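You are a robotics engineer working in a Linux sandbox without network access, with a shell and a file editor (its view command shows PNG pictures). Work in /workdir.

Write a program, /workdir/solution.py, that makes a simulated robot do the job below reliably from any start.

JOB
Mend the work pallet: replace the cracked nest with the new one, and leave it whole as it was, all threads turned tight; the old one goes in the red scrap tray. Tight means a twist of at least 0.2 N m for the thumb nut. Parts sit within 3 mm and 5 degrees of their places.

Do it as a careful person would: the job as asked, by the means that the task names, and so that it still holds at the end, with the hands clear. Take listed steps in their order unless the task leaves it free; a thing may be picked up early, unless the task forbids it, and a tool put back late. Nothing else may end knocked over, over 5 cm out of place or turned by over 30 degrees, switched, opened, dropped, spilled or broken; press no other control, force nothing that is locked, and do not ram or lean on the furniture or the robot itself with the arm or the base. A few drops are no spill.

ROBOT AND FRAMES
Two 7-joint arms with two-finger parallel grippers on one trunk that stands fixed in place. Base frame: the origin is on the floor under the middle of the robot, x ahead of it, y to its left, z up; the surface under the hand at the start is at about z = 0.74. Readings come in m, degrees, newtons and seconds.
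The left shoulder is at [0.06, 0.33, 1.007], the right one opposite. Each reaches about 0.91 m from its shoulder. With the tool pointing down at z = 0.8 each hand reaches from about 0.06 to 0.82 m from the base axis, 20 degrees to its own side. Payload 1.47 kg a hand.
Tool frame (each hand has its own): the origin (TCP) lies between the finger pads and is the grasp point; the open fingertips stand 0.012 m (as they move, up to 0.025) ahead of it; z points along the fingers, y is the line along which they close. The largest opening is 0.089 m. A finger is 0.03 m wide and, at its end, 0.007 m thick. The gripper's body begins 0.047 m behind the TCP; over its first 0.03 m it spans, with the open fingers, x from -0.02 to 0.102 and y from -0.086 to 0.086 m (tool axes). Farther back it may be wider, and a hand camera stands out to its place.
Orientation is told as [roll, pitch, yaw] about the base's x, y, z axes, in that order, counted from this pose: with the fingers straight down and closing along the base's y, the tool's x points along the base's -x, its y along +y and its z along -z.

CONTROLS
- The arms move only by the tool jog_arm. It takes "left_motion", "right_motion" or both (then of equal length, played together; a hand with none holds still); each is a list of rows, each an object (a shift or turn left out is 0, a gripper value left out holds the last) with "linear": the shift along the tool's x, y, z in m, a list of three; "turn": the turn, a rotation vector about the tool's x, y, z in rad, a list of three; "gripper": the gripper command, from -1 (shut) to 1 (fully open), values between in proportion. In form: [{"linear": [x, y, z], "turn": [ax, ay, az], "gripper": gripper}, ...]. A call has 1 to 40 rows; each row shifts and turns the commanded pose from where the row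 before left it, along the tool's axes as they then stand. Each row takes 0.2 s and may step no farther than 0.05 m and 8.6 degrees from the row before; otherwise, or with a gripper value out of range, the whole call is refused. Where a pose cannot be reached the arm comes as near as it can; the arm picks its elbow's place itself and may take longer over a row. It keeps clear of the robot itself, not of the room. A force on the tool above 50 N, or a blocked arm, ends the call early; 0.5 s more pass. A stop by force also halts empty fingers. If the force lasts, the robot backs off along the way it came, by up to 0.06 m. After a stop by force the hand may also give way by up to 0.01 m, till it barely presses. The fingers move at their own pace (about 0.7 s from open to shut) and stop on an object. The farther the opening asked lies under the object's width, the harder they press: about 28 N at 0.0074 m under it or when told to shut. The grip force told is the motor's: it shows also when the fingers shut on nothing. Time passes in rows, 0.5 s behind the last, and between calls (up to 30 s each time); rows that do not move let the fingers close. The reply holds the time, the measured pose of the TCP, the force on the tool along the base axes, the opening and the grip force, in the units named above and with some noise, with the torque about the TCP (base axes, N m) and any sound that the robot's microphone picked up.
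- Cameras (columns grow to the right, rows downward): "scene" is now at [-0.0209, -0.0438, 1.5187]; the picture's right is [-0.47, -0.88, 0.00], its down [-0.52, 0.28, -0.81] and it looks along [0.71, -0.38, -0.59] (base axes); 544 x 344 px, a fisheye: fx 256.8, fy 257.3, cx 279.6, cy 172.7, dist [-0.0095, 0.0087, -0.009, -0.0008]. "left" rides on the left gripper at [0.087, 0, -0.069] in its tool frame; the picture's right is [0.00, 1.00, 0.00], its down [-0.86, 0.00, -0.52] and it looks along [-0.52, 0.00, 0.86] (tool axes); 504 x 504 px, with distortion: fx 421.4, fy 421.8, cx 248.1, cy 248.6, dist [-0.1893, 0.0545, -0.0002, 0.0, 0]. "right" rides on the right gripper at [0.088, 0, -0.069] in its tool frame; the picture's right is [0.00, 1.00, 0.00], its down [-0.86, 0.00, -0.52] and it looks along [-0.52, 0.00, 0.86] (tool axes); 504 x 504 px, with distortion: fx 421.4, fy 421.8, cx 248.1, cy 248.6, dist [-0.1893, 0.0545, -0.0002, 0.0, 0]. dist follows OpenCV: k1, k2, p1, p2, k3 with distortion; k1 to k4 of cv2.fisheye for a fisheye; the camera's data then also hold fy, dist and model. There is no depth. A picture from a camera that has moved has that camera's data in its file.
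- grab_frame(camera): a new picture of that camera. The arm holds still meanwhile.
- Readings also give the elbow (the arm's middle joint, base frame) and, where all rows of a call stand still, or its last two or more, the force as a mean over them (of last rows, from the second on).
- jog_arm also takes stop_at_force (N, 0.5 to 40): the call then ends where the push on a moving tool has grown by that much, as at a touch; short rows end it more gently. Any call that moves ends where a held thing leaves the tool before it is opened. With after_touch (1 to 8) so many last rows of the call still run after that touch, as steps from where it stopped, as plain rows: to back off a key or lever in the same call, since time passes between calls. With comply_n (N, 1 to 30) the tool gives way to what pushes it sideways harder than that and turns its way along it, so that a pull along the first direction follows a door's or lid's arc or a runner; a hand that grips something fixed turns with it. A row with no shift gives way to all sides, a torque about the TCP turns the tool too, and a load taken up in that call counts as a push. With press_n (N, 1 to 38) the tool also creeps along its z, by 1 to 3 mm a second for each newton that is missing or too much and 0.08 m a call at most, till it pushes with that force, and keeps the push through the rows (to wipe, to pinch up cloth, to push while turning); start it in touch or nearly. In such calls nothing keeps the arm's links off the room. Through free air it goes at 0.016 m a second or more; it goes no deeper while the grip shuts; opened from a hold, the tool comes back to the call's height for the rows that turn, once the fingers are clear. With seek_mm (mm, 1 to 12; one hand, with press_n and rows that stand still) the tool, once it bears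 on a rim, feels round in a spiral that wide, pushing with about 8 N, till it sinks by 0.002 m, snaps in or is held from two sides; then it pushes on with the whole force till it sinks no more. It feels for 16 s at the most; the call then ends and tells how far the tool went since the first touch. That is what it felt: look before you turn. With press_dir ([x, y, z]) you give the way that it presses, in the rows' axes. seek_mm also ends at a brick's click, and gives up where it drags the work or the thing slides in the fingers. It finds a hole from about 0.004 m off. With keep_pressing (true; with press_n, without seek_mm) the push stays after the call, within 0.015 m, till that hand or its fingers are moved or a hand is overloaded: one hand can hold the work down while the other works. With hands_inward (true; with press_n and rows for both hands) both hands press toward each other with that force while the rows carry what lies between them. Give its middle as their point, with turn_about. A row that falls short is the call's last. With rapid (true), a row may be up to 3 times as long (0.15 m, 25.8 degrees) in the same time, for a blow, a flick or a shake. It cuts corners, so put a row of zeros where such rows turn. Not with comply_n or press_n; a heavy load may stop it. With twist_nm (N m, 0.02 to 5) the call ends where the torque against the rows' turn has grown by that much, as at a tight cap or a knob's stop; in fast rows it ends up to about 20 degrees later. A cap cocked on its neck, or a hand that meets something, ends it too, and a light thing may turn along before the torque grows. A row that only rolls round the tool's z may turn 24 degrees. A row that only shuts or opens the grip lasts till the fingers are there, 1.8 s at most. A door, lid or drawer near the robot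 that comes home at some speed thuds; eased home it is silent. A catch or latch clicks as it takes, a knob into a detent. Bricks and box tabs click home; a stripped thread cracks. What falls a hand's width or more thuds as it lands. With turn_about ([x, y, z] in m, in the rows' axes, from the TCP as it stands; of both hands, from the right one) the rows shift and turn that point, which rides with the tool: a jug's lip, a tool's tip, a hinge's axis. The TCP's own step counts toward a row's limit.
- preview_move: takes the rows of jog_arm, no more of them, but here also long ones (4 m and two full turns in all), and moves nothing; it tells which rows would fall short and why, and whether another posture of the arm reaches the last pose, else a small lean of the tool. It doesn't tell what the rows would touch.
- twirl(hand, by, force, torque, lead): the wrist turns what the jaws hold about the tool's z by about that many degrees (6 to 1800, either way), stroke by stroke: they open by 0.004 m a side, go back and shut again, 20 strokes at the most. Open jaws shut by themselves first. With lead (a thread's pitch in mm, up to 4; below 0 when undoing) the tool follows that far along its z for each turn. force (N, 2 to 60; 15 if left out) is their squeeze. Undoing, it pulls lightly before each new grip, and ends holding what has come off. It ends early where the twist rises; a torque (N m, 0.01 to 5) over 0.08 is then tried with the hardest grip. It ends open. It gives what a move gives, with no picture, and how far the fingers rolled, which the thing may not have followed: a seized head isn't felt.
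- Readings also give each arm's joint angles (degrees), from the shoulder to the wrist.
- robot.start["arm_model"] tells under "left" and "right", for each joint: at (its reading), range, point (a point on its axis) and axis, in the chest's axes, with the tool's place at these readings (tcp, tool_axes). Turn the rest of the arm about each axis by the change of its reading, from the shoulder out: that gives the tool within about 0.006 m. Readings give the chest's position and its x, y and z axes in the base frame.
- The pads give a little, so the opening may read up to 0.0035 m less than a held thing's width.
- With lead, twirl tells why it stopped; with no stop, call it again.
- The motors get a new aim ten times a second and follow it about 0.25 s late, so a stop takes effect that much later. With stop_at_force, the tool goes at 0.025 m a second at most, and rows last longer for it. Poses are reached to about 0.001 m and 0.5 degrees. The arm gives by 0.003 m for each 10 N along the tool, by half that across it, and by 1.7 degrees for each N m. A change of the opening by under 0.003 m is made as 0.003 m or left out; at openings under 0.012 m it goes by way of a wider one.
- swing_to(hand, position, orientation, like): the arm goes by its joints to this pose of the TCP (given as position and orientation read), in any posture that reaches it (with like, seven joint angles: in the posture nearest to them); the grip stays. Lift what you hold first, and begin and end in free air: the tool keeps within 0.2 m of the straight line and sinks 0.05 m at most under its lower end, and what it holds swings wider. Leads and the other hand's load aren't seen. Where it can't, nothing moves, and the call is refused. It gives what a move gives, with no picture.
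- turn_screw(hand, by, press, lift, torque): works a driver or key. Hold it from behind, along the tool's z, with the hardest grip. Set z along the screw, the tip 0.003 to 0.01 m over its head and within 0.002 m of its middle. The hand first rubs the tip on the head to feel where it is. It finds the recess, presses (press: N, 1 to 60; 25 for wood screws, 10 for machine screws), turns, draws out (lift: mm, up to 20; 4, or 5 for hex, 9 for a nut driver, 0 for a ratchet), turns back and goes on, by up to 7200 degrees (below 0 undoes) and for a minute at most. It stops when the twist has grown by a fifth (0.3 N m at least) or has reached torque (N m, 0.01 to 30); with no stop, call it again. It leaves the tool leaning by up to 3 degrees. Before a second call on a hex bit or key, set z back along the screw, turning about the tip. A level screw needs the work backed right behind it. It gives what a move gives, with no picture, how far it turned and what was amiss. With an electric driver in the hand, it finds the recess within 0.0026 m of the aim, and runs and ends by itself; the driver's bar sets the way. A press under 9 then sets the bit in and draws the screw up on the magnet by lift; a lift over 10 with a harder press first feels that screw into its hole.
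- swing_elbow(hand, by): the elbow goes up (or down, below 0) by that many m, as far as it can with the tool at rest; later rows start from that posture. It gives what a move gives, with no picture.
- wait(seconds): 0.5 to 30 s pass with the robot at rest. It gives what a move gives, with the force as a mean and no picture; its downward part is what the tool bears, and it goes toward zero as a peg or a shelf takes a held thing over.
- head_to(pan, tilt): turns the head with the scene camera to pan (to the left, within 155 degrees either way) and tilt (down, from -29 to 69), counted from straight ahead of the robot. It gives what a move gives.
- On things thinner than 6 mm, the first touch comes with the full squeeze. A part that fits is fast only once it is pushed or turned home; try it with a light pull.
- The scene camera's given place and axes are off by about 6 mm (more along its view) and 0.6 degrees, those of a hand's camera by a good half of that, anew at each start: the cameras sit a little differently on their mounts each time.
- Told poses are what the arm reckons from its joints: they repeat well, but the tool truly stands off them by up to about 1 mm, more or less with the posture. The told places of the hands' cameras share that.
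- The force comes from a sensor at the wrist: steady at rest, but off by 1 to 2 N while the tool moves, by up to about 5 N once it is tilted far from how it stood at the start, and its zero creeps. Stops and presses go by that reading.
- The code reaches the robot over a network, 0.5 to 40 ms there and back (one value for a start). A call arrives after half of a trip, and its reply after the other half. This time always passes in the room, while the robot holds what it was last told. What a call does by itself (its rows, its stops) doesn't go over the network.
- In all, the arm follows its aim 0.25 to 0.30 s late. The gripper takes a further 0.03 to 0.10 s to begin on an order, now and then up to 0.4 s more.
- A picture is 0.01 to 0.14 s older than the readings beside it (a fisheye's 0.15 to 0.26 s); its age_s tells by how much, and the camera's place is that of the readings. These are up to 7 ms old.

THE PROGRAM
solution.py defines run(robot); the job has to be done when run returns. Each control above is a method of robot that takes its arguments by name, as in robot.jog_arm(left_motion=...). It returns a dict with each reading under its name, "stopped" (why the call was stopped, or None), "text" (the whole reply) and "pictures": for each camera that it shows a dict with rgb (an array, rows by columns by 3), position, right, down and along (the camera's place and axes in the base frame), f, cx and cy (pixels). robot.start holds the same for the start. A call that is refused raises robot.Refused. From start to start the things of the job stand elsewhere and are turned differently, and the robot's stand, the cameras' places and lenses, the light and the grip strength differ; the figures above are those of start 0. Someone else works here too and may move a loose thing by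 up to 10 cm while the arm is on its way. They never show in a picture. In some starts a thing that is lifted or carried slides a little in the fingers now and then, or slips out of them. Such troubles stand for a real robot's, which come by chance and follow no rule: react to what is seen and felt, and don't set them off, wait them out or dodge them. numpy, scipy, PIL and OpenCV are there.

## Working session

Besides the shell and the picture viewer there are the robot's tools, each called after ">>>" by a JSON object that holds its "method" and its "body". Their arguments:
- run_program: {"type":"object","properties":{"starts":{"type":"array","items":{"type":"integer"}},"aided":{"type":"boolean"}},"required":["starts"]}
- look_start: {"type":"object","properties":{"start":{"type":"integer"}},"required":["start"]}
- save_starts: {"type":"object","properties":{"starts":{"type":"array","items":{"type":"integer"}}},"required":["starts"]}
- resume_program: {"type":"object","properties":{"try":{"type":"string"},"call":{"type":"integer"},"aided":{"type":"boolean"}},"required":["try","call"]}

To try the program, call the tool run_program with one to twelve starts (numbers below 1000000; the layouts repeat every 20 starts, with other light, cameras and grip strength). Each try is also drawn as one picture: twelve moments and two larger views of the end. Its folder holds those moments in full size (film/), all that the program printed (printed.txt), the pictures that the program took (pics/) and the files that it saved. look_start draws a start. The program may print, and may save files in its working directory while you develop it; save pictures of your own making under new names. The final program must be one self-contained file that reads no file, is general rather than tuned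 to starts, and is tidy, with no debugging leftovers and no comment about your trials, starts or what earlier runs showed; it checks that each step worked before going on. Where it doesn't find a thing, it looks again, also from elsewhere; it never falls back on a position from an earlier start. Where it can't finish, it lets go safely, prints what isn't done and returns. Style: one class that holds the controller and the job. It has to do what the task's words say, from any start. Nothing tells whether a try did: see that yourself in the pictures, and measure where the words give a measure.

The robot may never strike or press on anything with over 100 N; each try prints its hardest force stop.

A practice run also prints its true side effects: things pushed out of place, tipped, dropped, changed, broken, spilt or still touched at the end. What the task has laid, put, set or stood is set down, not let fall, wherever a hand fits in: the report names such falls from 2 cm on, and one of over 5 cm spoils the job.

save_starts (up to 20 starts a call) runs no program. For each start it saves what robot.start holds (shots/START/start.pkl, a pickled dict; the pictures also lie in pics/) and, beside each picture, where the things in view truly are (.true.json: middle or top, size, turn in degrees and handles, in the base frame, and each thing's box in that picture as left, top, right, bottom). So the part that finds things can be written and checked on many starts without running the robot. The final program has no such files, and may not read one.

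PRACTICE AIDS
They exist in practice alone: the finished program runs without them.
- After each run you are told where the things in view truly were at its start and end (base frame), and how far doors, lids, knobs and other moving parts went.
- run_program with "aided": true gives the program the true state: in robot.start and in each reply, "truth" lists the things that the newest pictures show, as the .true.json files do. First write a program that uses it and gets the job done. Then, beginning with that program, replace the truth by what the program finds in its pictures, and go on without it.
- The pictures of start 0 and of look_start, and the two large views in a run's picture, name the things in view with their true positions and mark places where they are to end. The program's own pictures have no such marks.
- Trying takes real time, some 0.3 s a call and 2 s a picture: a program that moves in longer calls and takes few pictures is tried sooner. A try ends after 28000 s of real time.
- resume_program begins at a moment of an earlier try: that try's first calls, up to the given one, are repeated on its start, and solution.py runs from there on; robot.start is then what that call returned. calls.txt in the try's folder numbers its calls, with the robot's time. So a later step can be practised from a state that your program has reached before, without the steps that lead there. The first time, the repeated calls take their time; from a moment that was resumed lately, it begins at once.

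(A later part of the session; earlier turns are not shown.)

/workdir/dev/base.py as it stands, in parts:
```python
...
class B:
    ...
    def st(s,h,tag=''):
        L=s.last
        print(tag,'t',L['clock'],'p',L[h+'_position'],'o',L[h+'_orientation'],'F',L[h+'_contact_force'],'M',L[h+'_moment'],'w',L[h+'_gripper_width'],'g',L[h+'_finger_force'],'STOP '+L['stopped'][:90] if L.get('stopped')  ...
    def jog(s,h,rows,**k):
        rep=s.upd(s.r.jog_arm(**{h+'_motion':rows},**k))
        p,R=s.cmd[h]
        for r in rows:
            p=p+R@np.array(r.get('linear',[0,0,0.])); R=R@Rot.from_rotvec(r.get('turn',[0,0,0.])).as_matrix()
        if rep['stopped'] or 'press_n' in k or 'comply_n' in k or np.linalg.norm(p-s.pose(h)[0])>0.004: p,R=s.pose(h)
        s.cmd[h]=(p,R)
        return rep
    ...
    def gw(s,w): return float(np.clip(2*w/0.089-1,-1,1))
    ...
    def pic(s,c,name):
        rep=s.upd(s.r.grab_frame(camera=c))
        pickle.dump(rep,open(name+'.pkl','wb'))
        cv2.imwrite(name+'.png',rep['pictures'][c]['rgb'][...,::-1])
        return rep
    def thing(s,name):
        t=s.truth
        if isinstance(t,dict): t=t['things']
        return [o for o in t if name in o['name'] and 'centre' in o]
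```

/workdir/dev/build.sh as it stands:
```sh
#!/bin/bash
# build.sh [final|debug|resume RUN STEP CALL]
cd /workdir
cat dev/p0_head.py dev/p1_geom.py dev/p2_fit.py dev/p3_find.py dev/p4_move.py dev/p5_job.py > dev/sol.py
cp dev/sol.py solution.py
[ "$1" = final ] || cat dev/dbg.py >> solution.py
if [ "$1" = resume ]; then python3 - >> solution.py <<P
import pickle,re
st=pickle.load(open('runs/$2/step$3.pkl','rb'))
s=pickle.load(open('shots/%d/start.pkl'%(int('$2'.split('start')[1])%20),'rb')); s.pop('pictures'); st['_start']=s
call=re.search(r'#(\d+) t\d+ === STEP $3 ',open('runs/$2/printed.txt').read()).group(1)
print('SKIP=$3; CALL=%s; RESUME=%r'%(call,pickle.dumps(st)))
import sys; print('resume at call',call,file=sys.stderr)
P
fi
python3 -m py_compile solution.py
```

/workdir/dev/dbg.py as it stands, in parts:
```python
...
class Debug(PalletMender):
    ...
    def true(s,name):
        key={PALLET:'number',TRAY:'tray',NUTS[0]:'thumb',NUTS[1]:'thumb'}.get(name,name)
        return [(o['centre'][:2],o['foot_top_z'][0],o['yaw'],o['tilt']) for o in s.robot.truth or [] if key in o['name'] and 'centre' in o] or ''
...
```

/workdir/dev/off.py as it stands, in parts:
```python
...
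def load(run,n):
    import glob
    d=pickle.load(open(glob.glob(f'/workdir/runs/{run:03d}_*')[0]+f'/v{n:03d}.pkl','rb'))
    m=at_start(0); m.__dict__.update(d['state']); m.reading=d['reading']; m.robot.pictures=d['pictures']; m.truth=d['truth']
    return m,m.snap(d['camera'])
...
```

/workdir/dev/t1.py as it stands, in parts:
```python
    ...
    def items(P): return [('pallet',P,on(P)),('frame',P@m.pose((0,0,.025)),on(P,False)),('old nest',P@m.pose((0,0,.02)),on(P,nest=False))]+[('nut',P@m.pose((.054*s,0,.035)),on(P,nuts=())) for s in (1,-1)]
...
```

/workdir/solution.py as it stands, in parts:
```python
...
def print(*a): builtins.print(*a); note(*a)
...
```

```bash
cd /workdir; sed -n 70,105p runs/017_start16/calls.txt | cut -c1-250; cat dev/base.py; cat dev/e6.py | head -60; ls runs/016_start6; grep -n "MOVED\|STEP\|wrench" runs/016_start6/printed.txt | cut -c1-150 | head -60
```

```text
70 151.1 s jog_arm
71 152.3 s jog_arm
72 153.3 s jog_arm
73 155.1 s jog_arm
74 160.4 s jog_arm
75 166.1 s jog_arm
76 171.6 s jog_arm
77 177.2 s jog_arm
78 182.8 s jog_arm
79 188.3 s jog_arm
80 193.8 s jog_arm
81 199.2 s jog_arm
82 204.7 s jog_arm
83 210.3 s jog_arm
84 215.8 s jog_arm
85 221.3 s jog_arm
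86 226.7 s jog_arm
87 233.0 s jog_arm
88 239.5 s jog_arm
89 240.5 s jog_arm
90 243.9 s jog_arm
91 243.9 s grab_frame
92 247.2 s jog_arm
93 247.2 s grab_frame
94 248.9 s jog_arm
95 249.0 s grab_frame
96 250.5 s jog_arm
97 250.5 s grab_frame
98 251.7 s jog_arm
99 253.1 s jog_arm
100 254.0 s jog_arm
101 255.0 s jog_arm
102 256.4 s jog_arm
103 257.4 s jog_arm
104 257.4 s grab_frame
105 258.7 s jog_arm
import numpy as np, cv2, pickle, json
from scipy.spatial.transform import Rotation as Rot
R0=np.diag([-1.,1.,-1.])
def ori(yaw=0,pitch=0,roll=0):
    return Rot.from_euler('xyz',[roll,pitch,yaw],degrees=True).as_matrix()@R0
class B:
    def __init__(s,robot):
        s.r=robot; s.last=robot.start; s.n=0; s.truth=robot.start.get('truth'); s.log=[]; s.cmd={h:s.pose(h) for h in('left','right')}
    def upd(s,rep):
        s.last={**s.last,**rep}; s.extra={k:v for k,v in rep.items() if k not in s.r.start and 'allow' not in k and k not in('taken','truth') and not (k.endswith('mean force') and not k.startswith(getattr(s,'h','left')))}
        if rep.get('truth'): s.truth=rep['truth']
        return rep
    def pose(s,h):
        o=s.last[h+'_orientation']
        return np.array(s.last[h+'_position'],float), ori(o[2],o[1],o[0])
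    def st(s,h,tag=''):
        L=s.last
        print(tag,'t',L['clock'],'p',L[h+'_position'],'o',L[h+'_orientation'],'F',L[h+'_contact_force'],'M',L[h+'_moment'],'w',L[h+'_gripper_width'],'g',L[h+'_finger_force'],'STOP '+L['stopped'][:90] if L.get('stopped') else '',str({k[:25]:v for k,v in s.extra.items() if not k.startswith('stopped')})[:300])
    def jog(s,h,rows,**k):
        rep=s.upd(s.r.jog_arm(**{h+'_motion':rows},**k))
        p,R=s.cmd[h]
        for r in rows:
            p=p+R@np.array(r.get('linear',[0,0,0.])); R=R@Rot.from_rotvec(r.get('turn',[0,0,0.])).as_matrix()
        if rep['stopped'] or 'press_n' in k or 'comply_n' in k or np.linalg.norm(p-s.pose(h)[0])>0.004: p,R=s.pose(h)
        s.cmd[h]=(p,R)
        return rep
    def move(s,h,p,R=None,grip=None,step=0.04,still=0,**k):
        p0,Ra=s.cmd[h]
        if R is None: R=Ra
        p=np.array(p,float)
        rv=Rot.from_matrix(Ra.T@R).as_rotvec()
        n=max(1,int(np.ceil(max(np.linalg.norm(p-p0)/step,np.degrees(np.linalg.norm(rv))/8))))
        rows=[]
        for i in range(n):
            Ri=Ra@Rot.from_rotvec(rv*i/n).as_matrix()
            row={'linear':(Ri.T@(p-p0)/n).tolist(),'turn':(rv/n).tolist()}
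            if grip is not None: row['gripper']=grip
            rows.append(row)
        rows+=[{}]*still
        for i in range(0,len(rows),40):
            rep=s.jog(h,rows[i:i+40],**k)
            if rep['stopped']: break
        return rep
    def gw(s,w): return float(np.clip(2*w/0.089-1,-1,1))
    def grip(s,h,w,n=1): return s.jog(h,[{'gripper':s.gw(w)}]*n)
    def pic(s,c,name):
        rep=s.upd(s.r.grab_frame(camera=c))
        pickle.dump(rep,open(name+'.pkl','wb'))
        cv2.imwrite(name+'.png',rep['pictures'][c]['rgb'][...,::-1])
        return rep
    def thing(s,name):
        t=s.truth
        if isinstance(t,dict): t=t['things']
        return [o for o in t if name in o['name'] and 'centre' in o]
def run(robot):
    b=B(robot); h='left'
    def tr(n): return [(o['centre'],o['yaw'],o['tilt']) for o in b.thing(n)+b.thing('number')]
    def tip(w): return np.interp(w,[0,.028,.036,.052,.07,.089],[.0241,.025,.0247,.0226,.0186,.0122])
    pal=b.thing('number four')[0]; c=np.array(pal['centre']); yaw=pal['yaw']+180
    nuts=[o['centre'] for o in b.thing('thumb nut')]; nn=b.thing('new nest')[0]; tray=b.thing('tray')[0]
    b.move('right',[0.3,-0.42,1.05])
    def look(t,d,yaw,name):
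        R=ori(yaw); al=R@np.array([-0.52,0,0.855]); cam=np.array(t)-al*d
        p=cam-R@np.array([0.087,0,-0.069])
        b.move(h,p,R,still=2); b.pic(h,name)
    def at(xy,z,y,**k): b.move(h,[xy[0],xy[1],z],ori(y),**k)
    t=[c[0],c[1],0.77]
    for k,(d,y) in enumerate([(0.28,-55),(0.19,-55),(0.19,20),(0.28,60),(0.19,120),(0.19,yaw)]): look(t,d,y,f'cal{k}')
    spots=[(0.33,0.17),(0.33,0.25)]
    def roll(a): 
        n=int(np.ceil(abs(a)/23)); return [{'turn':[0,0,-np.radians(a)/n]}]*n
    for i,n in enumerate(nuts):
        at(n,0.85,yaw,grip=b.gw(0.04),still=1); b.pic(h,f'nut{i}_above')
        at(n,0.85,-60); at(n,0.818,-60,still=1); b.pic(h,f'nut{i}_at')
        for k in range(15):
            rows=[{'gripper':b.gw(0.022)}]+roll(90)+[{'linear':[0,0,-0.0005]}]+roll(90)+[{}]
            if k<14: rows+=[{'gripper':b.gw(0.037)},{'linear':[0,0,0.0005]}]+roll(-180)+[{}]
            b.jog(h,rows); print(k,b.last['clock'],b.last['left_position'],b.last['stopped'],tr('thumb'))
        b.grip(h,0.037); at(n,0.818,yaw); b.grip(h,0); b.st(h,'grip'); b.pic(h,f'nut{i}_held')
        at(n,0.845,yaw,step=0.003,stop_at_force=5); b.st(h,'lift'); b.pic(h,f'nut{i}_lift')
        at(spots[i],0.86,yaw,step=0.025); at(spots[i],0.785,yaw,step=0.02,still=1); b.pic(h,f'nut{i}_down')
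        at(spots[i],0.77,yaw,step=0.002,stop_at_force=3); b.st(h,'set'); b.grip(h,0.045); at(spots[i],0.85,yaw); b.pic(h,f'nut{i}_parked'); print(tr('thumb'))
    look(t,0.19,yaw,'nonuts'); c=np.array(b.thing('number')[0]['centre']); yaw=b.thing('number')[0]['yaw']+180
    look(t,0.17,-12,'nonuts2')
    at(c,0.83,yaw,grip=b.gw(0.064)); at(c,0.7665+tip(0.052),yaw,step=0.01,still=1); b.pic(h,'frame_at'); b.grip(h,0); b.st(h,'frame grip'); b.pic(h,'frame_held')
    at(c,0.825,yaw,step=0.003,stop_at_force=8); b.st(h,'lift'); b.pic(h,'frame_lift'); print(tr('frame'))
    fs=(0.53,0.06)
    at(fs,0.825,yaw,step=0.025,still=1); b.pic(h,'frame_carry'); at(fs,0.772,yaw,step=0.02); at(fs,0.76,yaw,step=0.002,stop_at_force=3); b.st(h,'set'); b.grip(h,0.068); at(fs,0.83,yaw); b.pic(h,'frame_parked')
    look([*fs,0.75],0.2,yaw,'frame_parked1'); look([*fs,0.75],0.19,-12,'frame_parked2'); look([*fs,0.75],0.35,0,'frame_parked3'); b.pic('scene','scene_parked'); print(tr('frame'))
    look(t,0.17,-12,'noframe2');look(t,0.19,yaw,'noframe')
    at(c,0.83,yaw,grip=b.gw(0.048)); at(c,0.772+tip(0.032),yaw,step=0.01,still=1); b.grip(h,0); b.st(h,'old grip'); b.pic(h,'old_held')
    at(c,0.835,yaw,step=0.003,stop_at_force=8); b.st(h,'lift'); b.pic(h,'old_lift'); print(tr('cracked'))
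    tc=tray['centre']
    at(tc,0.835,yaw,step=0.025,still=1); b.pic(h,'old_tray'); at(tc,0.79,yaw,step=0.02); at(tc,0.775,yaw,step=0.002,stop_at_force=3); b.st(h,'set'); b.grip(h,0.05); at(tc,0.86,yaw); b.pic(h,'old_parked')
    look(t,0.19,yaw,'empty'); look(t,0.15,-12,'empty2');look(t,0.15,yaw,'empty3')
    at(c,0.86,yaw)
    ny=nn['yaw']; n=nn['centre']
    look(n,0.2,ny,'new_look'); at(n,0.81,ny,grip=b.gw(0.048),still=1); b.pic(h,'new_above'); at(n,0.752+tip(0.032),ny,step=0.01); b.grip(h,0); b.st(h,'new grip'); b.pic(h,'new_held')
    at(n,0.835,ny,step=0.02); at(c,0.835,yaw,step=0.025,still=1); b.pic(h,'new_over'); print(tr('new'))
    at(c,0.806,yaw,step=0.01,still=1); b.pic(h,'new_over2'); print(tr('new'))
calls.txt
film
film.png
log.txt
pics
printed.txt
solution.py
step0.pkl
step1.pkl
step2.pkl
step3.pkl
step4.pkl
step5.pkl
step6.pkl
step7.pkl
step8.pkl
step9.pkl
v004.pkl
v007.pkl
v009.pkl
v011.pkl
v013.pkl
v015.pkl
v022.pkl
v045.pkl
v052.pkl
v055.pkl
v061.pkl
v064.pkl
v086.pkl
v093.pkl
v096.pkl
v102.pkl
v105.pkl
v109.pkl
v112.pkl
v118.pkl
v123.pkl
v125.pkl
v127.pkl
v129.pkl
v131.pkl
v137.pkl
v140.pkl
v144.pkl
v147.pkl
v148.pkl
v154.pkl
v157.pkl
v159.pkl
v161.pkl
v165.pkl
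v168.pkl
v174.pkl
v177.pkl
v181.pkl
v184.pkl
v189.pkl
v192.pkl
v196.pkl
v199.pkl
v205.pkl
v212.pkl
v215.pkl
v230.pkl
v241.pkl
v276.pkl
v279.pkl
v283.pkl
v286.pkl
v292.pkl
v295.pkl
v310.pkl
v321.pkl
v350.pkl
v352.pkl
```

```bash
cd /workdir; sed -i "s#runs/\$2/printed.txt#runs/\$2/log.txt#" dev/build.sh; cat > dev/e7.py <<'E'
def run(robot):
    b=B(robot); h='left'
    def tr(): return [(o['centre'],o['yaw'],o['tilt']) for o in b.thing('thumb')+b.thing('number')]
    def roll(a,p=23): 
        n=int(np.ceil(abs(a)/p)); return [{'turn':[0,0,-np.radians(a)/n]}]*n
    b.st(h,'start'); b.jog(h,[{}]); print(tr())
    b.jog(h,[{'gripper':b.gw(0.037)}]+roll(-180)+[{},{'gripper':b.gw(0.021)}]); b.st(h,'back'); print(tr())
    b.pic(h,'a')
    for k in range(8):
        b.jog(h,roll(15)); b.st(h,'roll'); print(tr())
    b.pic(h,'b')
    for k in range(4):
        b.jog(h,[{'linear':[0,0,-0.001]},{}]); b.st(h,'pull'); print(tr())
        b.jog(h,roll(10)); b.st(h,'roll'); print(tr())
E
cat dev/base.py dev/e7.py > solution.py; cut -c1-200 runs/016_start6/log.txt | head -50
```

```text
#0 t0 === STEP 0 survey () cpu 0.3
#7 t9 spot pallet True [0.83] [358.2, 30.3, 734.8][0.0, 0.0, 79.1] [([0.357, 0.031], 0.74, -100.0, 0)]
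#18 t23   touch [ 0.4 -0.6  8. ]
#19 t24 calibrated left [0.2, 2.1, -4.3][-0.1, 0.1, -0.2] 0.7399555555555556 [0.84] [357.7, 30.6, 740.0][0.0, 0.0, 79.7]
#19 t24 === STEP 1 take_off ('first thumb nut',) cpu 1.5
#22 t27 spot pallet True [0.92] [357.9, 30.9, 740.0][0.0, 0.0, 79.8] [([0.357, 0.031], 0.74, -100.0, 0)]
#22 t27 spot first thumb nut True [0.97] [-54.3, -0.1, 34.7][0.0, 0.0, -0.0] [([0.367, 0.084], 0.775, -100.0, 0), ([0.348, -0.022], 0.775, -100.0, 0)]
#27 t33   jog 6 [6] False [0.3487, -0.0225, 0.8182] 94.7 F [-1.8, 2.9, 6.4] Mz -0.01 w 0.0266
#45 t119 spot pallet True [0.92] [357.8, 31.0, 740.0][0.0, 0.0, 80.1] [([0.357, 0.031], 0.74, -100.0, 0)]
#45 t119 spot first thumb nut True [0.91] [-54.2, -0.1, 40.6][0.0, 0.0, 0.0] [([0.367, 0.084], 0.775, -100.0, 0), ([0.348, -0.022], 0.781, 109.0, 0)]
#49 t123   wrench (0.0, 0.02)
#51 t125   wrench (-0.91, 0.02)
#53 t126 took first thumb nut [0.8, 0.97] [-2.4, -0.5, 37.2][180.0, -0.1, -170.1] bias [1.5, 0.5, -1.5][0.0, 0.0, 0.0] w 0.0281 28.1
#55 t129 held first thumb nut [0.96] [-2.9, -0.4, 37.3][-179.9, 0.4, -170.1] [([0.367, 0.084], 0.775, -100.0, 0), ([0.305, 0.189], 0.786, 104.0, 0)]
#58 t134   touch [-0.2 -0.   4.1]
#61 t136 spot first thumb nut True [0.98] [306.6, 187.8, 740.0][0.0, 0.0, 70.3] [([0.367, 0.084], 0.775, -100.0, 0), ([0.306, 0.188], 0.74, 104.0, 0)]
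#61 t136 === STEP 2 take_off ('second thumb nut',) cpu 2.0
#64 t138 spot pallet True [0.96] [357.6, 30.3, 740.0][0.0, 0.0, 79.9] [([0.357, 0.031], 0.74, -100.0, 0)]
#64 t138 spot second thumb nut True [0.96] [54.2, -0.1, 35.0][0.0, 0.0, 0.0] [([0.367, 0.084], 0.775, -100.0, 0), ([0.306, 0.188], 0.74, 104.0, 0)]
#69 t144   jog 6 [6] False [0.3683, 0.0824, 0.8172] 94.6 F [-0.8, 0.4, 5.3] Mz 0.0 w 0.0266
#86 t224 spot pallet True [0.98] [365.9, 27.8, 740.0][0.0, 0.0, 86.4] [([0.365, 0.029], 0.74, -93.0, 0)]
#86 t224 spot second thumb nut True [0.95] [54.3, -0.2, 41.3][0.0, 0.0, -0.0] [([0.369, 0.083], 0.781, -64.0, 0), ([0.306, 0.188], 0.74, 104.0, 0)]
#90 t229   wrench (0.16, 0.05)
#92 t231   wrench (-0.71, 0.03)
#94 t232 took second thumb nut [0.95, 0.96] [-1.9, -0.5, 37.1][180.0, -0.1, -170.0] bias [1.0, 0.3, -1.1][0.0, 0.0, 0.0] w 0.0281 27.8
#96 t235 held second thumb nut [0.98] [-2.3, -0.5, 37.1][-179.9, 0.7, -170.0] [([0.334, -0.107], 0.784, -62.0, 0), ([0.306, 0.188], 0.74, 104.0, 0)]
#99 t240   touch [-0.1  0.2  4.7]
#102 t241 spot second thumb nut True [0.95] [334.7, -107.2, 740.0][0.0, 0.0, 76.2] [([0.334, -0.107], 0.74, -63.0, 0), ([0.306, 0.188], 0.74, 104.0, 0)]
#102 t241 === STEP 3 take_off ('clamp frame',) cpu 2.6
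#105 t244 spot pallet True [0.92] [366.0, 28.2, 740.0][0.0, 0.0, 86.5] [([0.365, 0.029], 0.74, -93.0, 0)]
#105 t244 spot clamp frame True [0.95] [-0.2, -0.0, 25.4][0.0, 0.0, 0.0] [([0.365, 0.029], 0.765, -93.0, 0)]
#110 t250 took clamp frame [0.91, 0.88] [-1.0, -0.6, 24.4][179.9, 0.0, 179.9] bias [0.1, 0.0, -0.4][0.0, 0.0, 0.0] w 0.0518 28.1
#112 t252 held clamp frame [0.83] [-1.2, -0.6, 24.7][179.9, 0.4, 180.0] [([0.242, 0.095], 0.785, -93.0, 0)]
#115 t257   touch [-0.3 -0.5  5.8]
#118 t259 spot clamp frame True [0.83] [242.7, 93.9, 740.0][0.0, 0.0, 86.3] [([0.242, 0.094], 0.74, -94.0, 0)]
#118 t259 === STEP 4 scrap ('cracked nest',) cpu 3.0
#123 t267 spot pallet True [0.9] [361.9, 24.2, 735.8][0.0, 0.0, 86.5] [([0.365, 0.029], 0.74, -93.0, 0)]
#134 t281   touch [0.2 0.  8. ]
#135 t282 calibrated right [2.9, 5.4, -0.4][-0.3, -0.0, 0.5] 0.7399555555555555 [0.96] [365.8, 28.3, 740.0][0.0, 0.0, 86.0]
#137 t285 spot scrap tray True [0.95, 0.96, 0.95, 0.95, 0.95] [463.1, -230.3, 740.0][0.0, 0.0, 89.6] [([0.46, -0.23], 0.74, -90.0, 0)]
#140 t289 spot pallet True [0.78] [365.9, 28.1, 740.0][0.0, 0.0, 86.0] [([0.365, 0.029], 0.74, -93.0, 0)]
#140 t289 spot cracked nest True [0.76] [0.1, -0.2, 20.0][0.0, 0.0, 0.3] [([0.366, 0.028], 0.76, -93.0, 0)]
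#145 t294 took cracked nest [0.72, 0.83] [0.8, -0.6, 36.5][-179.9, 0.2, 0.5] bias [-0.6, -0.0, -1.3][0.0, 0.0, 0.0] w 0.032 28.1
#147 t298 spot scrap tray True [0.97, 0.82, 0.73, 0.77, 0.67] [461.3, -231.9, 740.0][0.0, 0.0, 89.8] [([0.46, -0.23], 0.74, -90.0, 0)]
#148 t298 held cracked nest [0.82] [0.4, -0.7, 36.9][-179.9, -0.2, 0.7] [([0.464, -0.23], 0.795, -93.0, 0)]
#151 t302   touch [0.3 0.3 5.8]
#154 t304 spot cracked nest True [0.92] [464.9, -230.2, 743.8][0.0, 0.0, 86.1] [([0.464, -0.23], 0.744, -93.0, 0)]
#154 t304 === STEP 5 put_on ('new nest',) cpu 4.8
#157 t308 spot new nest True [0.0, 0.97, 0.97, 0.97, 0.97] [544.6, 147.8, 740.0][0.0, 0.0, 145.0] [([0.551, 0.156], 0.74, 146.0, 0)]
#159 t309 spot new nest True [0.16, 0.95, 0.95, 0.95, 0.95] [561.2, 164.1, 740.0][0.0, 0.0, 145.1] [([0.561, 0.164], 0.74, 146.0, 0)]
```

>>> {"method": "resume_program", "body": {"try": "017_start16", "call": 86, "aided": true}}

```text
start 16: the program crashed; ended at 227 s after 0 calls; force stops 0; side effects: p4 nut0 is still touched; picture: runs/018_start16/film.png
truly, at the start (base frame, m): number four pallet middle [0.335, 0.12, 0.763], turned -104.0 degrees; new nest middle [0.459, 0.073, 0.755], turned -176.0 degrees; clamp frame middle [0.335, 0.12, 0.77], turned -104.0 degrees; thumb nut middle [0.348, 0.172, 0.787], turned -104.0 degrees; thumb nut middle [0.322, 0.068, 0.787], turned -104.0 degrees; cracked nest middle [0.335, 0.12, 0.775], turned -104.0 degrees; red scrap tray top [0.46, -0.13, 0.744], turned -90.0 degrees; red scrap tray middle [0.46, -0.13, 0.755], turned -90.0 degrees; pallet leaflet middle [0.698, 0.062, 0.873], turned -94.0 degrees
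truly, at the end (base frame, m): number four pallet middle [0.338, 0.12, 0.763], turned -95.0 degrees; new nest middle [0.459, 0.073, 0.755], turned -176.0 degrees; clamp frame middle [0.339, 0.119, 0.77], turned -95.0 degrees; thumb nut middle [0.343, 0.173, 0.793], turned 84.0 degrees; thumb nut middle [0.339, 0.282, 0.752], turned 111.0 degrees; cracked nest middle [0.339, 0.119, 0.775], turned -95.0 degrees; red scrap tray top [0.46, -0.13, 0.744], turned -90.0 degrees; red scrap tray middle [0.46, -0.13, 0.755], turned -90.0 degrees; pallet leaflet middle [0.698, 0.062, 0.873], turned -94.0 degrees
Traceback (most recent call last):
  File "solution.py", line 60, in run
    b.st(h,'start'); b.jog(h,[{}]); print(tr())
    ~~~~^^^^^^^^^^^
  File "solution.py", line 18, in st
    print(tag,'t',L['clock'],'p',L[h+'_position'],'o',L[h+'_orientation'],'F',L[h+'_contact_force'],'M',L[h+'_moment'],'w',L[h+'_gripper_width'],'g',L[h+'_finger_force'],'STOP '+L['stopped'][:90] if L.get('stopped') else '',str({k[:25]:v for k,v in s.extra.items() if not k.startswith('stopped')})[:300])
                                                                                                                                                                                                                                                         ^^^^^^^
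AttributeError: 'B' object has no attribute 'extra'
```

```bash
cd /workdir; sed -i "s/s.n=0; s.truth/s.n=0; s.extra={}; s.truth/" dev/base.py; cat dev/base.py dev/e7.py > solution.py
```

```text
(no output)
```

>>> {"method": "resume_program", "body": {"try": "017_start16", "call": 86, "aided": true}}

```text
start 16: the program ran to its end; ended at 247 s after 20 calls; force stops 0; side effects: p4 nut0 is still touched; picture: runs/019_start16/film.png
truly, at the start (base frame, m): number four pallet middle [0.335, 0.12, 0.763], turned -104.0 degrees; new nest middle [0.459, 0.073, 0.755], turned -176.0 degrees; clamp frame middle [0.335, 0.12, 0.77], turned -104.0 degrees; thumb nut middle [0.348, 0.172, 0.787], turned -104.0 degrees; thumb nut middle [0.322, 0.068, 0.787], turned -104.0 degrees; cracked nest middle [0.335, 0.12, 0.775], turned -104.0 degrees; red scrap tray top [0.46, -0.13, 0.744], turned -90.0 degrees; red scrap tray middle [0.46, -0.13, 0.755], turned -90.0 degrees; pallet leaflet middle [0.698, 0.062, 0.873], turned -94.0 degrees
truly, at the end (base frame, m): number four pallet middle [0.409, 0.147, 0.763], turned -20.0 degrees; new nest middle [0.501, 0.082, 0.755], turned 165.0 degrees; clamp frame middle [0.408, 0.147, 0.77], turned -20.0 degrees; thumb nut middle [0.358, 0.166, 0.797], turned 165.0 degrees; thumb nut middle [0.339, 0.282, 0.752], turned 111.0 degrees; cracked nest middle [0.409, 0.147, 0.775], turned -20.0 degrees; red scrap tray top [0.46, -0.13, 0.744], turned -90.0 degrees; red scrap tray middle [0.46, -0.13, 0.755], turned -90.0 degrees; pallet leaflet middle [0.698, 0.062, 0.873], turned -94.0 degrees
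77, 0.1723, 0.816] o [0.1, -0.3, 81.5] F [-0.7, 1.3, 0.2] M [0.01, 0.01, -0.05] w 0.0273 g 16.1  {}
[([0.346, 0.161, 0.793], 100.0, 0), ([0.339, 0.282, 0.752], 111.0, 0), ([0.386, 0.125, 0.763], -43.0, 0)]
roll t 237.2 p [0.3485, 0.1721, 0.8159] o [0.0, -0.3, 96.2] F [1.3, 0.0, -0.3] M [-0.01, 0.01, -0.09] w 0.0273 g 14.5  {}
[([0.35, 0.16, 0.793], 110.0, 0), ([0.339, 0.282, 0.752], 111.0, 0), ([0.395, 0.131, 0.763], -33.0, 0)]
roll t 238.0 p [0.3482, 0.1719, 0.8159] o [0.0, -0.3, 111.1] F [-0.7, -0.7, 0.1] M [-0.03, -0.05, -0.21] w 0.0273 g 15.3  {}
[([0.352, 0.161, 0.793], 125.0, 0), ([0.339, 0.282, 0.752], 111.0, 0), ([0.404, 0.144, 0.763], -18.0, 0)]
pull t 239.8 p [0.348, 0.1718, 0.8175] o [0.1, -0.3, 111.4] F [-0.8, 0.5, 0.3] M [0.0, 0.07, -0.01] w 0.0273 g 14.7  {}
[([0.352, 0.161, 0.795], 125.0, 0), ([0.339, 0.282, 0.752], 111.0, 0), ([0.403, 0.145, 0.763], -18.0, 0)]
roll t 240.6 p [0.348, 0.1717, 0.8175] o [-0.2, -0.2, 121.3] F [-2.0, -0.1, -0.4] M [0.01, 0.08, -0.02] w 0.0273 g 14.8  {}
[([0.354, 0.162, 0.795], 135.0, 0), ([0.339, 0.282, 0.752], 111.0, 0), ([0.405, 0.145, 0.763], -18.0, 0)]
pull t 242.3 p [0.3481, 0.1716, 0.8182] o [-0.2, -0.2, 121.4] F [-0.4, 0.2, -0.7] M [-0.01, -0.06, 0.0] w 0.0273 g 14.8  {}
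[([0.354, 0.162, 0.795], 135.0, 0), ([0.339, 0.282, 0.752], 111.0, 0), ([0.405, 0.145, 0.763], -18.0, 0)]
roll t 243.1 p [0.3472, 0.1716, 0.8175] o [-0.1, -0.3, 131.2] F [-1.8, -1.1, -0.7] M [-0.01, 0.05, -0.02] w 0.0273 g 14.6  {}
[([0.355, 0.163, 0.794], 145.0, 0), ([0.339, 0.282, 0.752], 111.0, 0), ([0.406, 0.145, 0.763], -19.0, 0)]
pull t 244.1 p [0.348, 0.1717, 0.8181] o [-0.1, -0.3, 131.2] F [-1.5, 0.3, -1.2] M [-0.04, 0.04, -0.01] w 0.0273 g 14.8  {}
[([0.356, 0.163, 0.795], 145.0, 0), ([0.339, 0.282, 0.752], 111.0, 0), ([0.406, 0.145, 0.763], -19.0, 0)]
roll t 244.9 p [0.3482, 0.1718, 0.8187] o [0.0, -0.5, 141.6] F [-1.6, 0.0, -0.5] M [-0.04, 0.1, -0.01] w 0.0273 g 14.6  {}
[([0.357, 0.164, 0.796], 155.0, 0), ([0.339, 0.282, 0.752], 111.0, 0), ([0.407, 0.146, 0.763], -20.0, 0)]
pull t 245.9 p [0.3481, 0.1716, 0.8193] o [0.0, -0.4, 141.5] F [-0.4, 0.1, -0.5] M [-0.02, 0.03, 0.0] w 0.0273 g 14.8  {}
[([0.357, 0.164, 0.797], 155.0, 0), ([0.339, 0.282, 0.752], 111.0, 0), ([0.407, 0.146, 0.763], -20.0, 0)]
roll t 246.6 p [0.3483, 0.1719, 0.8202] o [-0.2, -0.1, 151.4] F [-1.6, -0.6, -0.6] M [-0.09, 0.04, -0.02] w 0.0273 g 15.1  {}
[([0.358, 0.166, 0.797], 165.0, 0), ([0.339, 0.282, 0.752], 111.0, 0), ([0.409, 0.147, 0.763], -20.0, 0)]
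```

```bash
cd /workdir; head -22 runs/019_start16/printed.txt | cut -c1-200; python3 -c "
import cv2,numpy as np
cv2.imwrite('pics/m.png',np.hstack([cv2.imread('runs/019_start16/%s.png'%n) for n in 'ab']))"
```

```text
start t 226.7 p [0.3481, 0.1724, 0.8157] o [-0.2, -0.2, 171.6] F [0.5, 2.1, 0.6] M [-0.01, 0.04, -0.01] w 0.0279 g 18.2  {}
[([0.343, 0.173, 0.793], 84.0, 0), ([0.339, 0.282, 0.752], 111.0, 0), ([0.338, 0.12, 0.763], -95.0, 0)]
back t 231.5 p [0.3485, 0.1715, 0.816] o [0.3, 0.1, -8.4] F [-0.1, 0.2, 0.0] M [-0.02, -0.01, 0.01] w 0.0275 g 16.4  {'left_mean force': [-0.18, 0.31, -0.16]}
[([0.343, 0.172, 0.793], 46.0, 0), ([0.339, 0.282, 0.752], 111.0, 0), ([0.338, 0.119, 0.763], -95.0, 0)]
roll t 232.4 p [0.3484, 0.1714, 0.8161] o [0.2, 0.1, 6.0] F [-0.6, -0.5, 0.0] M [-0.05, 0.02, -0.13] w 0.0273 g 14.6  {}
[([0.342, 0.171, 0.793], 51.0, 0), ([0.339, 0.282, 0.752], 111.0, 0), ([0.34, 0.117, 0.763], -92.0, 0)]
roll t 233.2 p [0.3484, 0.1714, 0.816] o [0.2, 0.2, 21.4] F [0.0, -0.2, -0.2] M [-0.01, -0.01, -0.18] w 0.0275 g 15.7  {}
[([0.342, 0.169, 0.793], 62.0, 0), ([0.339, 0.282, 0.752], 111.0, 0), ([0.351, 0.116, 0.763], -80.0, 0)]
roll t 234.0 p [0.3482, 0.1718, 0.816] o [0.2, 0.1, 36.0] F [-0.5, 0.9, 0.2] M [-0.08, -0.02, -0.14] w 0.0275 g 15.5  {}
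[([0.342, 0.168, 0.793], 77.0, 0), ([0.339, 0.282, 0.752], 111.0, 0), ([0.364, 0.118, 0.763], -66.0, 0)]
roll t 234.7 p [0.348, 0.1717, 0.816] o [0.1, 0.1, 51.4] F [0.2, -0.3, 0.1] M [0.0, 0.04, -0.15] w 0.0275 g 16.3  {}
[([0.343, 0.166, 0.793], 91.0, 0), ([0.339, 0.282, 0.752], 111.0, 0), ([0.377, 0.123, 0.763], -52.0, 0)]
roll t 235.5 p [0.3483, 0.1715, 0.816] o [0.2, -0.3, 66.4] F [-0.2, 0.3, 0.5] M [-0.13, 0.02, -0.09] w 0.0279 g 17.1  {}
[([0.345, 0.163, 0.793], 97.0, 0), ([0.339, 0.282, 0.752], 111.0, 0), ([0.383, 0.125, 0.763], -45.0, 0)]
roll t 236.3 p [0.3477, 0.1723, 0.816] o [0.1, -0.3, 81.5] F [-0.7, 1.3, 0.2] M [0.01, 0.01, -0.05] w 0.0273 g 16.1  {}
[([0.346, 0.161, 0.793], 100.0, 0), ([0.339, 0.282, 0.752], 111.0, 0), ([0.386, 0.125, 0.763], -43.0, 0)]
roll t 237.2 p [0.3485, 0.1721, 0.8159] o [0.0, -0.3, 96.2] F [1.3, 0.0, -0.3] M [-0.01, 0.01, -0.09] w 0.0273 g 14.5  {}
[([0.35, 0.16, 0.793], 110.0, 0), ([0.339, 0.282, 0.752], 111.0, 0), ([0.395, 0.131, 0.763], -33.0, 0)]
roll t 238.0 p [0.3482, 0.1719, 0.8159] o [0.0, -0.3, 111.1] F [-0.7, -0.7, 0.1] M [-0.03, -0.05, -0.21] w 0.0273 g 15.3  {}
[([0.352, 0.161, 0.793], 125.0, 0), ([0.339, 0.282, 0.752], 111.0, 0), ([0.404, 0.144, 0.763], -18.0, 0)]
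pull t 239.8 p [0.348, 0.1718, 0.8175] o [0.1, -0.3, 111.4] F [-0.8, 0.5, 0.3] M [0.0, 0.07, -0.01] w 0.0273 g 14.7  {}
[([0.352, 0.161, 0.795], 125.0, 0), ([0.339, 0.282, 0.752], 111.0, 0), ([0.403, 0.145, 0.763], -18.0, 0)]
```

View /workdir/pics/m.png

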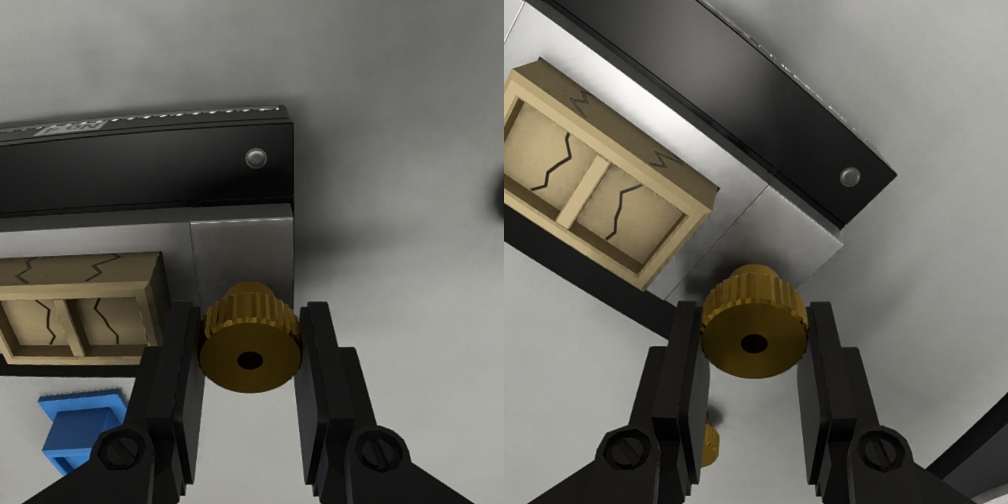

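```bash
cd /workdir; python3 - <<'E'
import json,glob,pickle,numpy as np
for i in range(20):
    T={}
    for f in glob.glob(f'shots/{i}/pics/*.true.json'):
        t=json.load(open(f)); t=t['things'] if isinstance(t,dict) else t
        for o in t:
            if 'centre' in o: T[o['name']]=o
    if i==0: print(T['pallet leaflet'], list(T))
    g=lambda k:[ (o['centre'][:2],o['yaw']) for n,o in T.items() if k in n]
    print(i,'pal',g('number'),'new',g('new'),'tray',g('tray'),'leaf',g('leaflet'))
s=pickle.load(open('shots/0/start.pkl','rb')); print(s['arm_model']['left']); print(s['arm_model']['right']['range'])
E
grep -l "slipped\|left the tool" runs/*/printed.txt runs/*/log.txt
```

```text
runs/016_start11/printed.txt
runs/016_start12/printed.txt
runs/016_start5/printed.txt
runs/016_start8/printed.txt
runs/016_start11/log.txt
runs/016_start12/log.txt
runs/016_start5/log.txt
runs/016_start8/log.txtTraceback (most recent call last):
  File "<stdin>", line 8, in <module>
KeyError: 'pallet leaflet'
```

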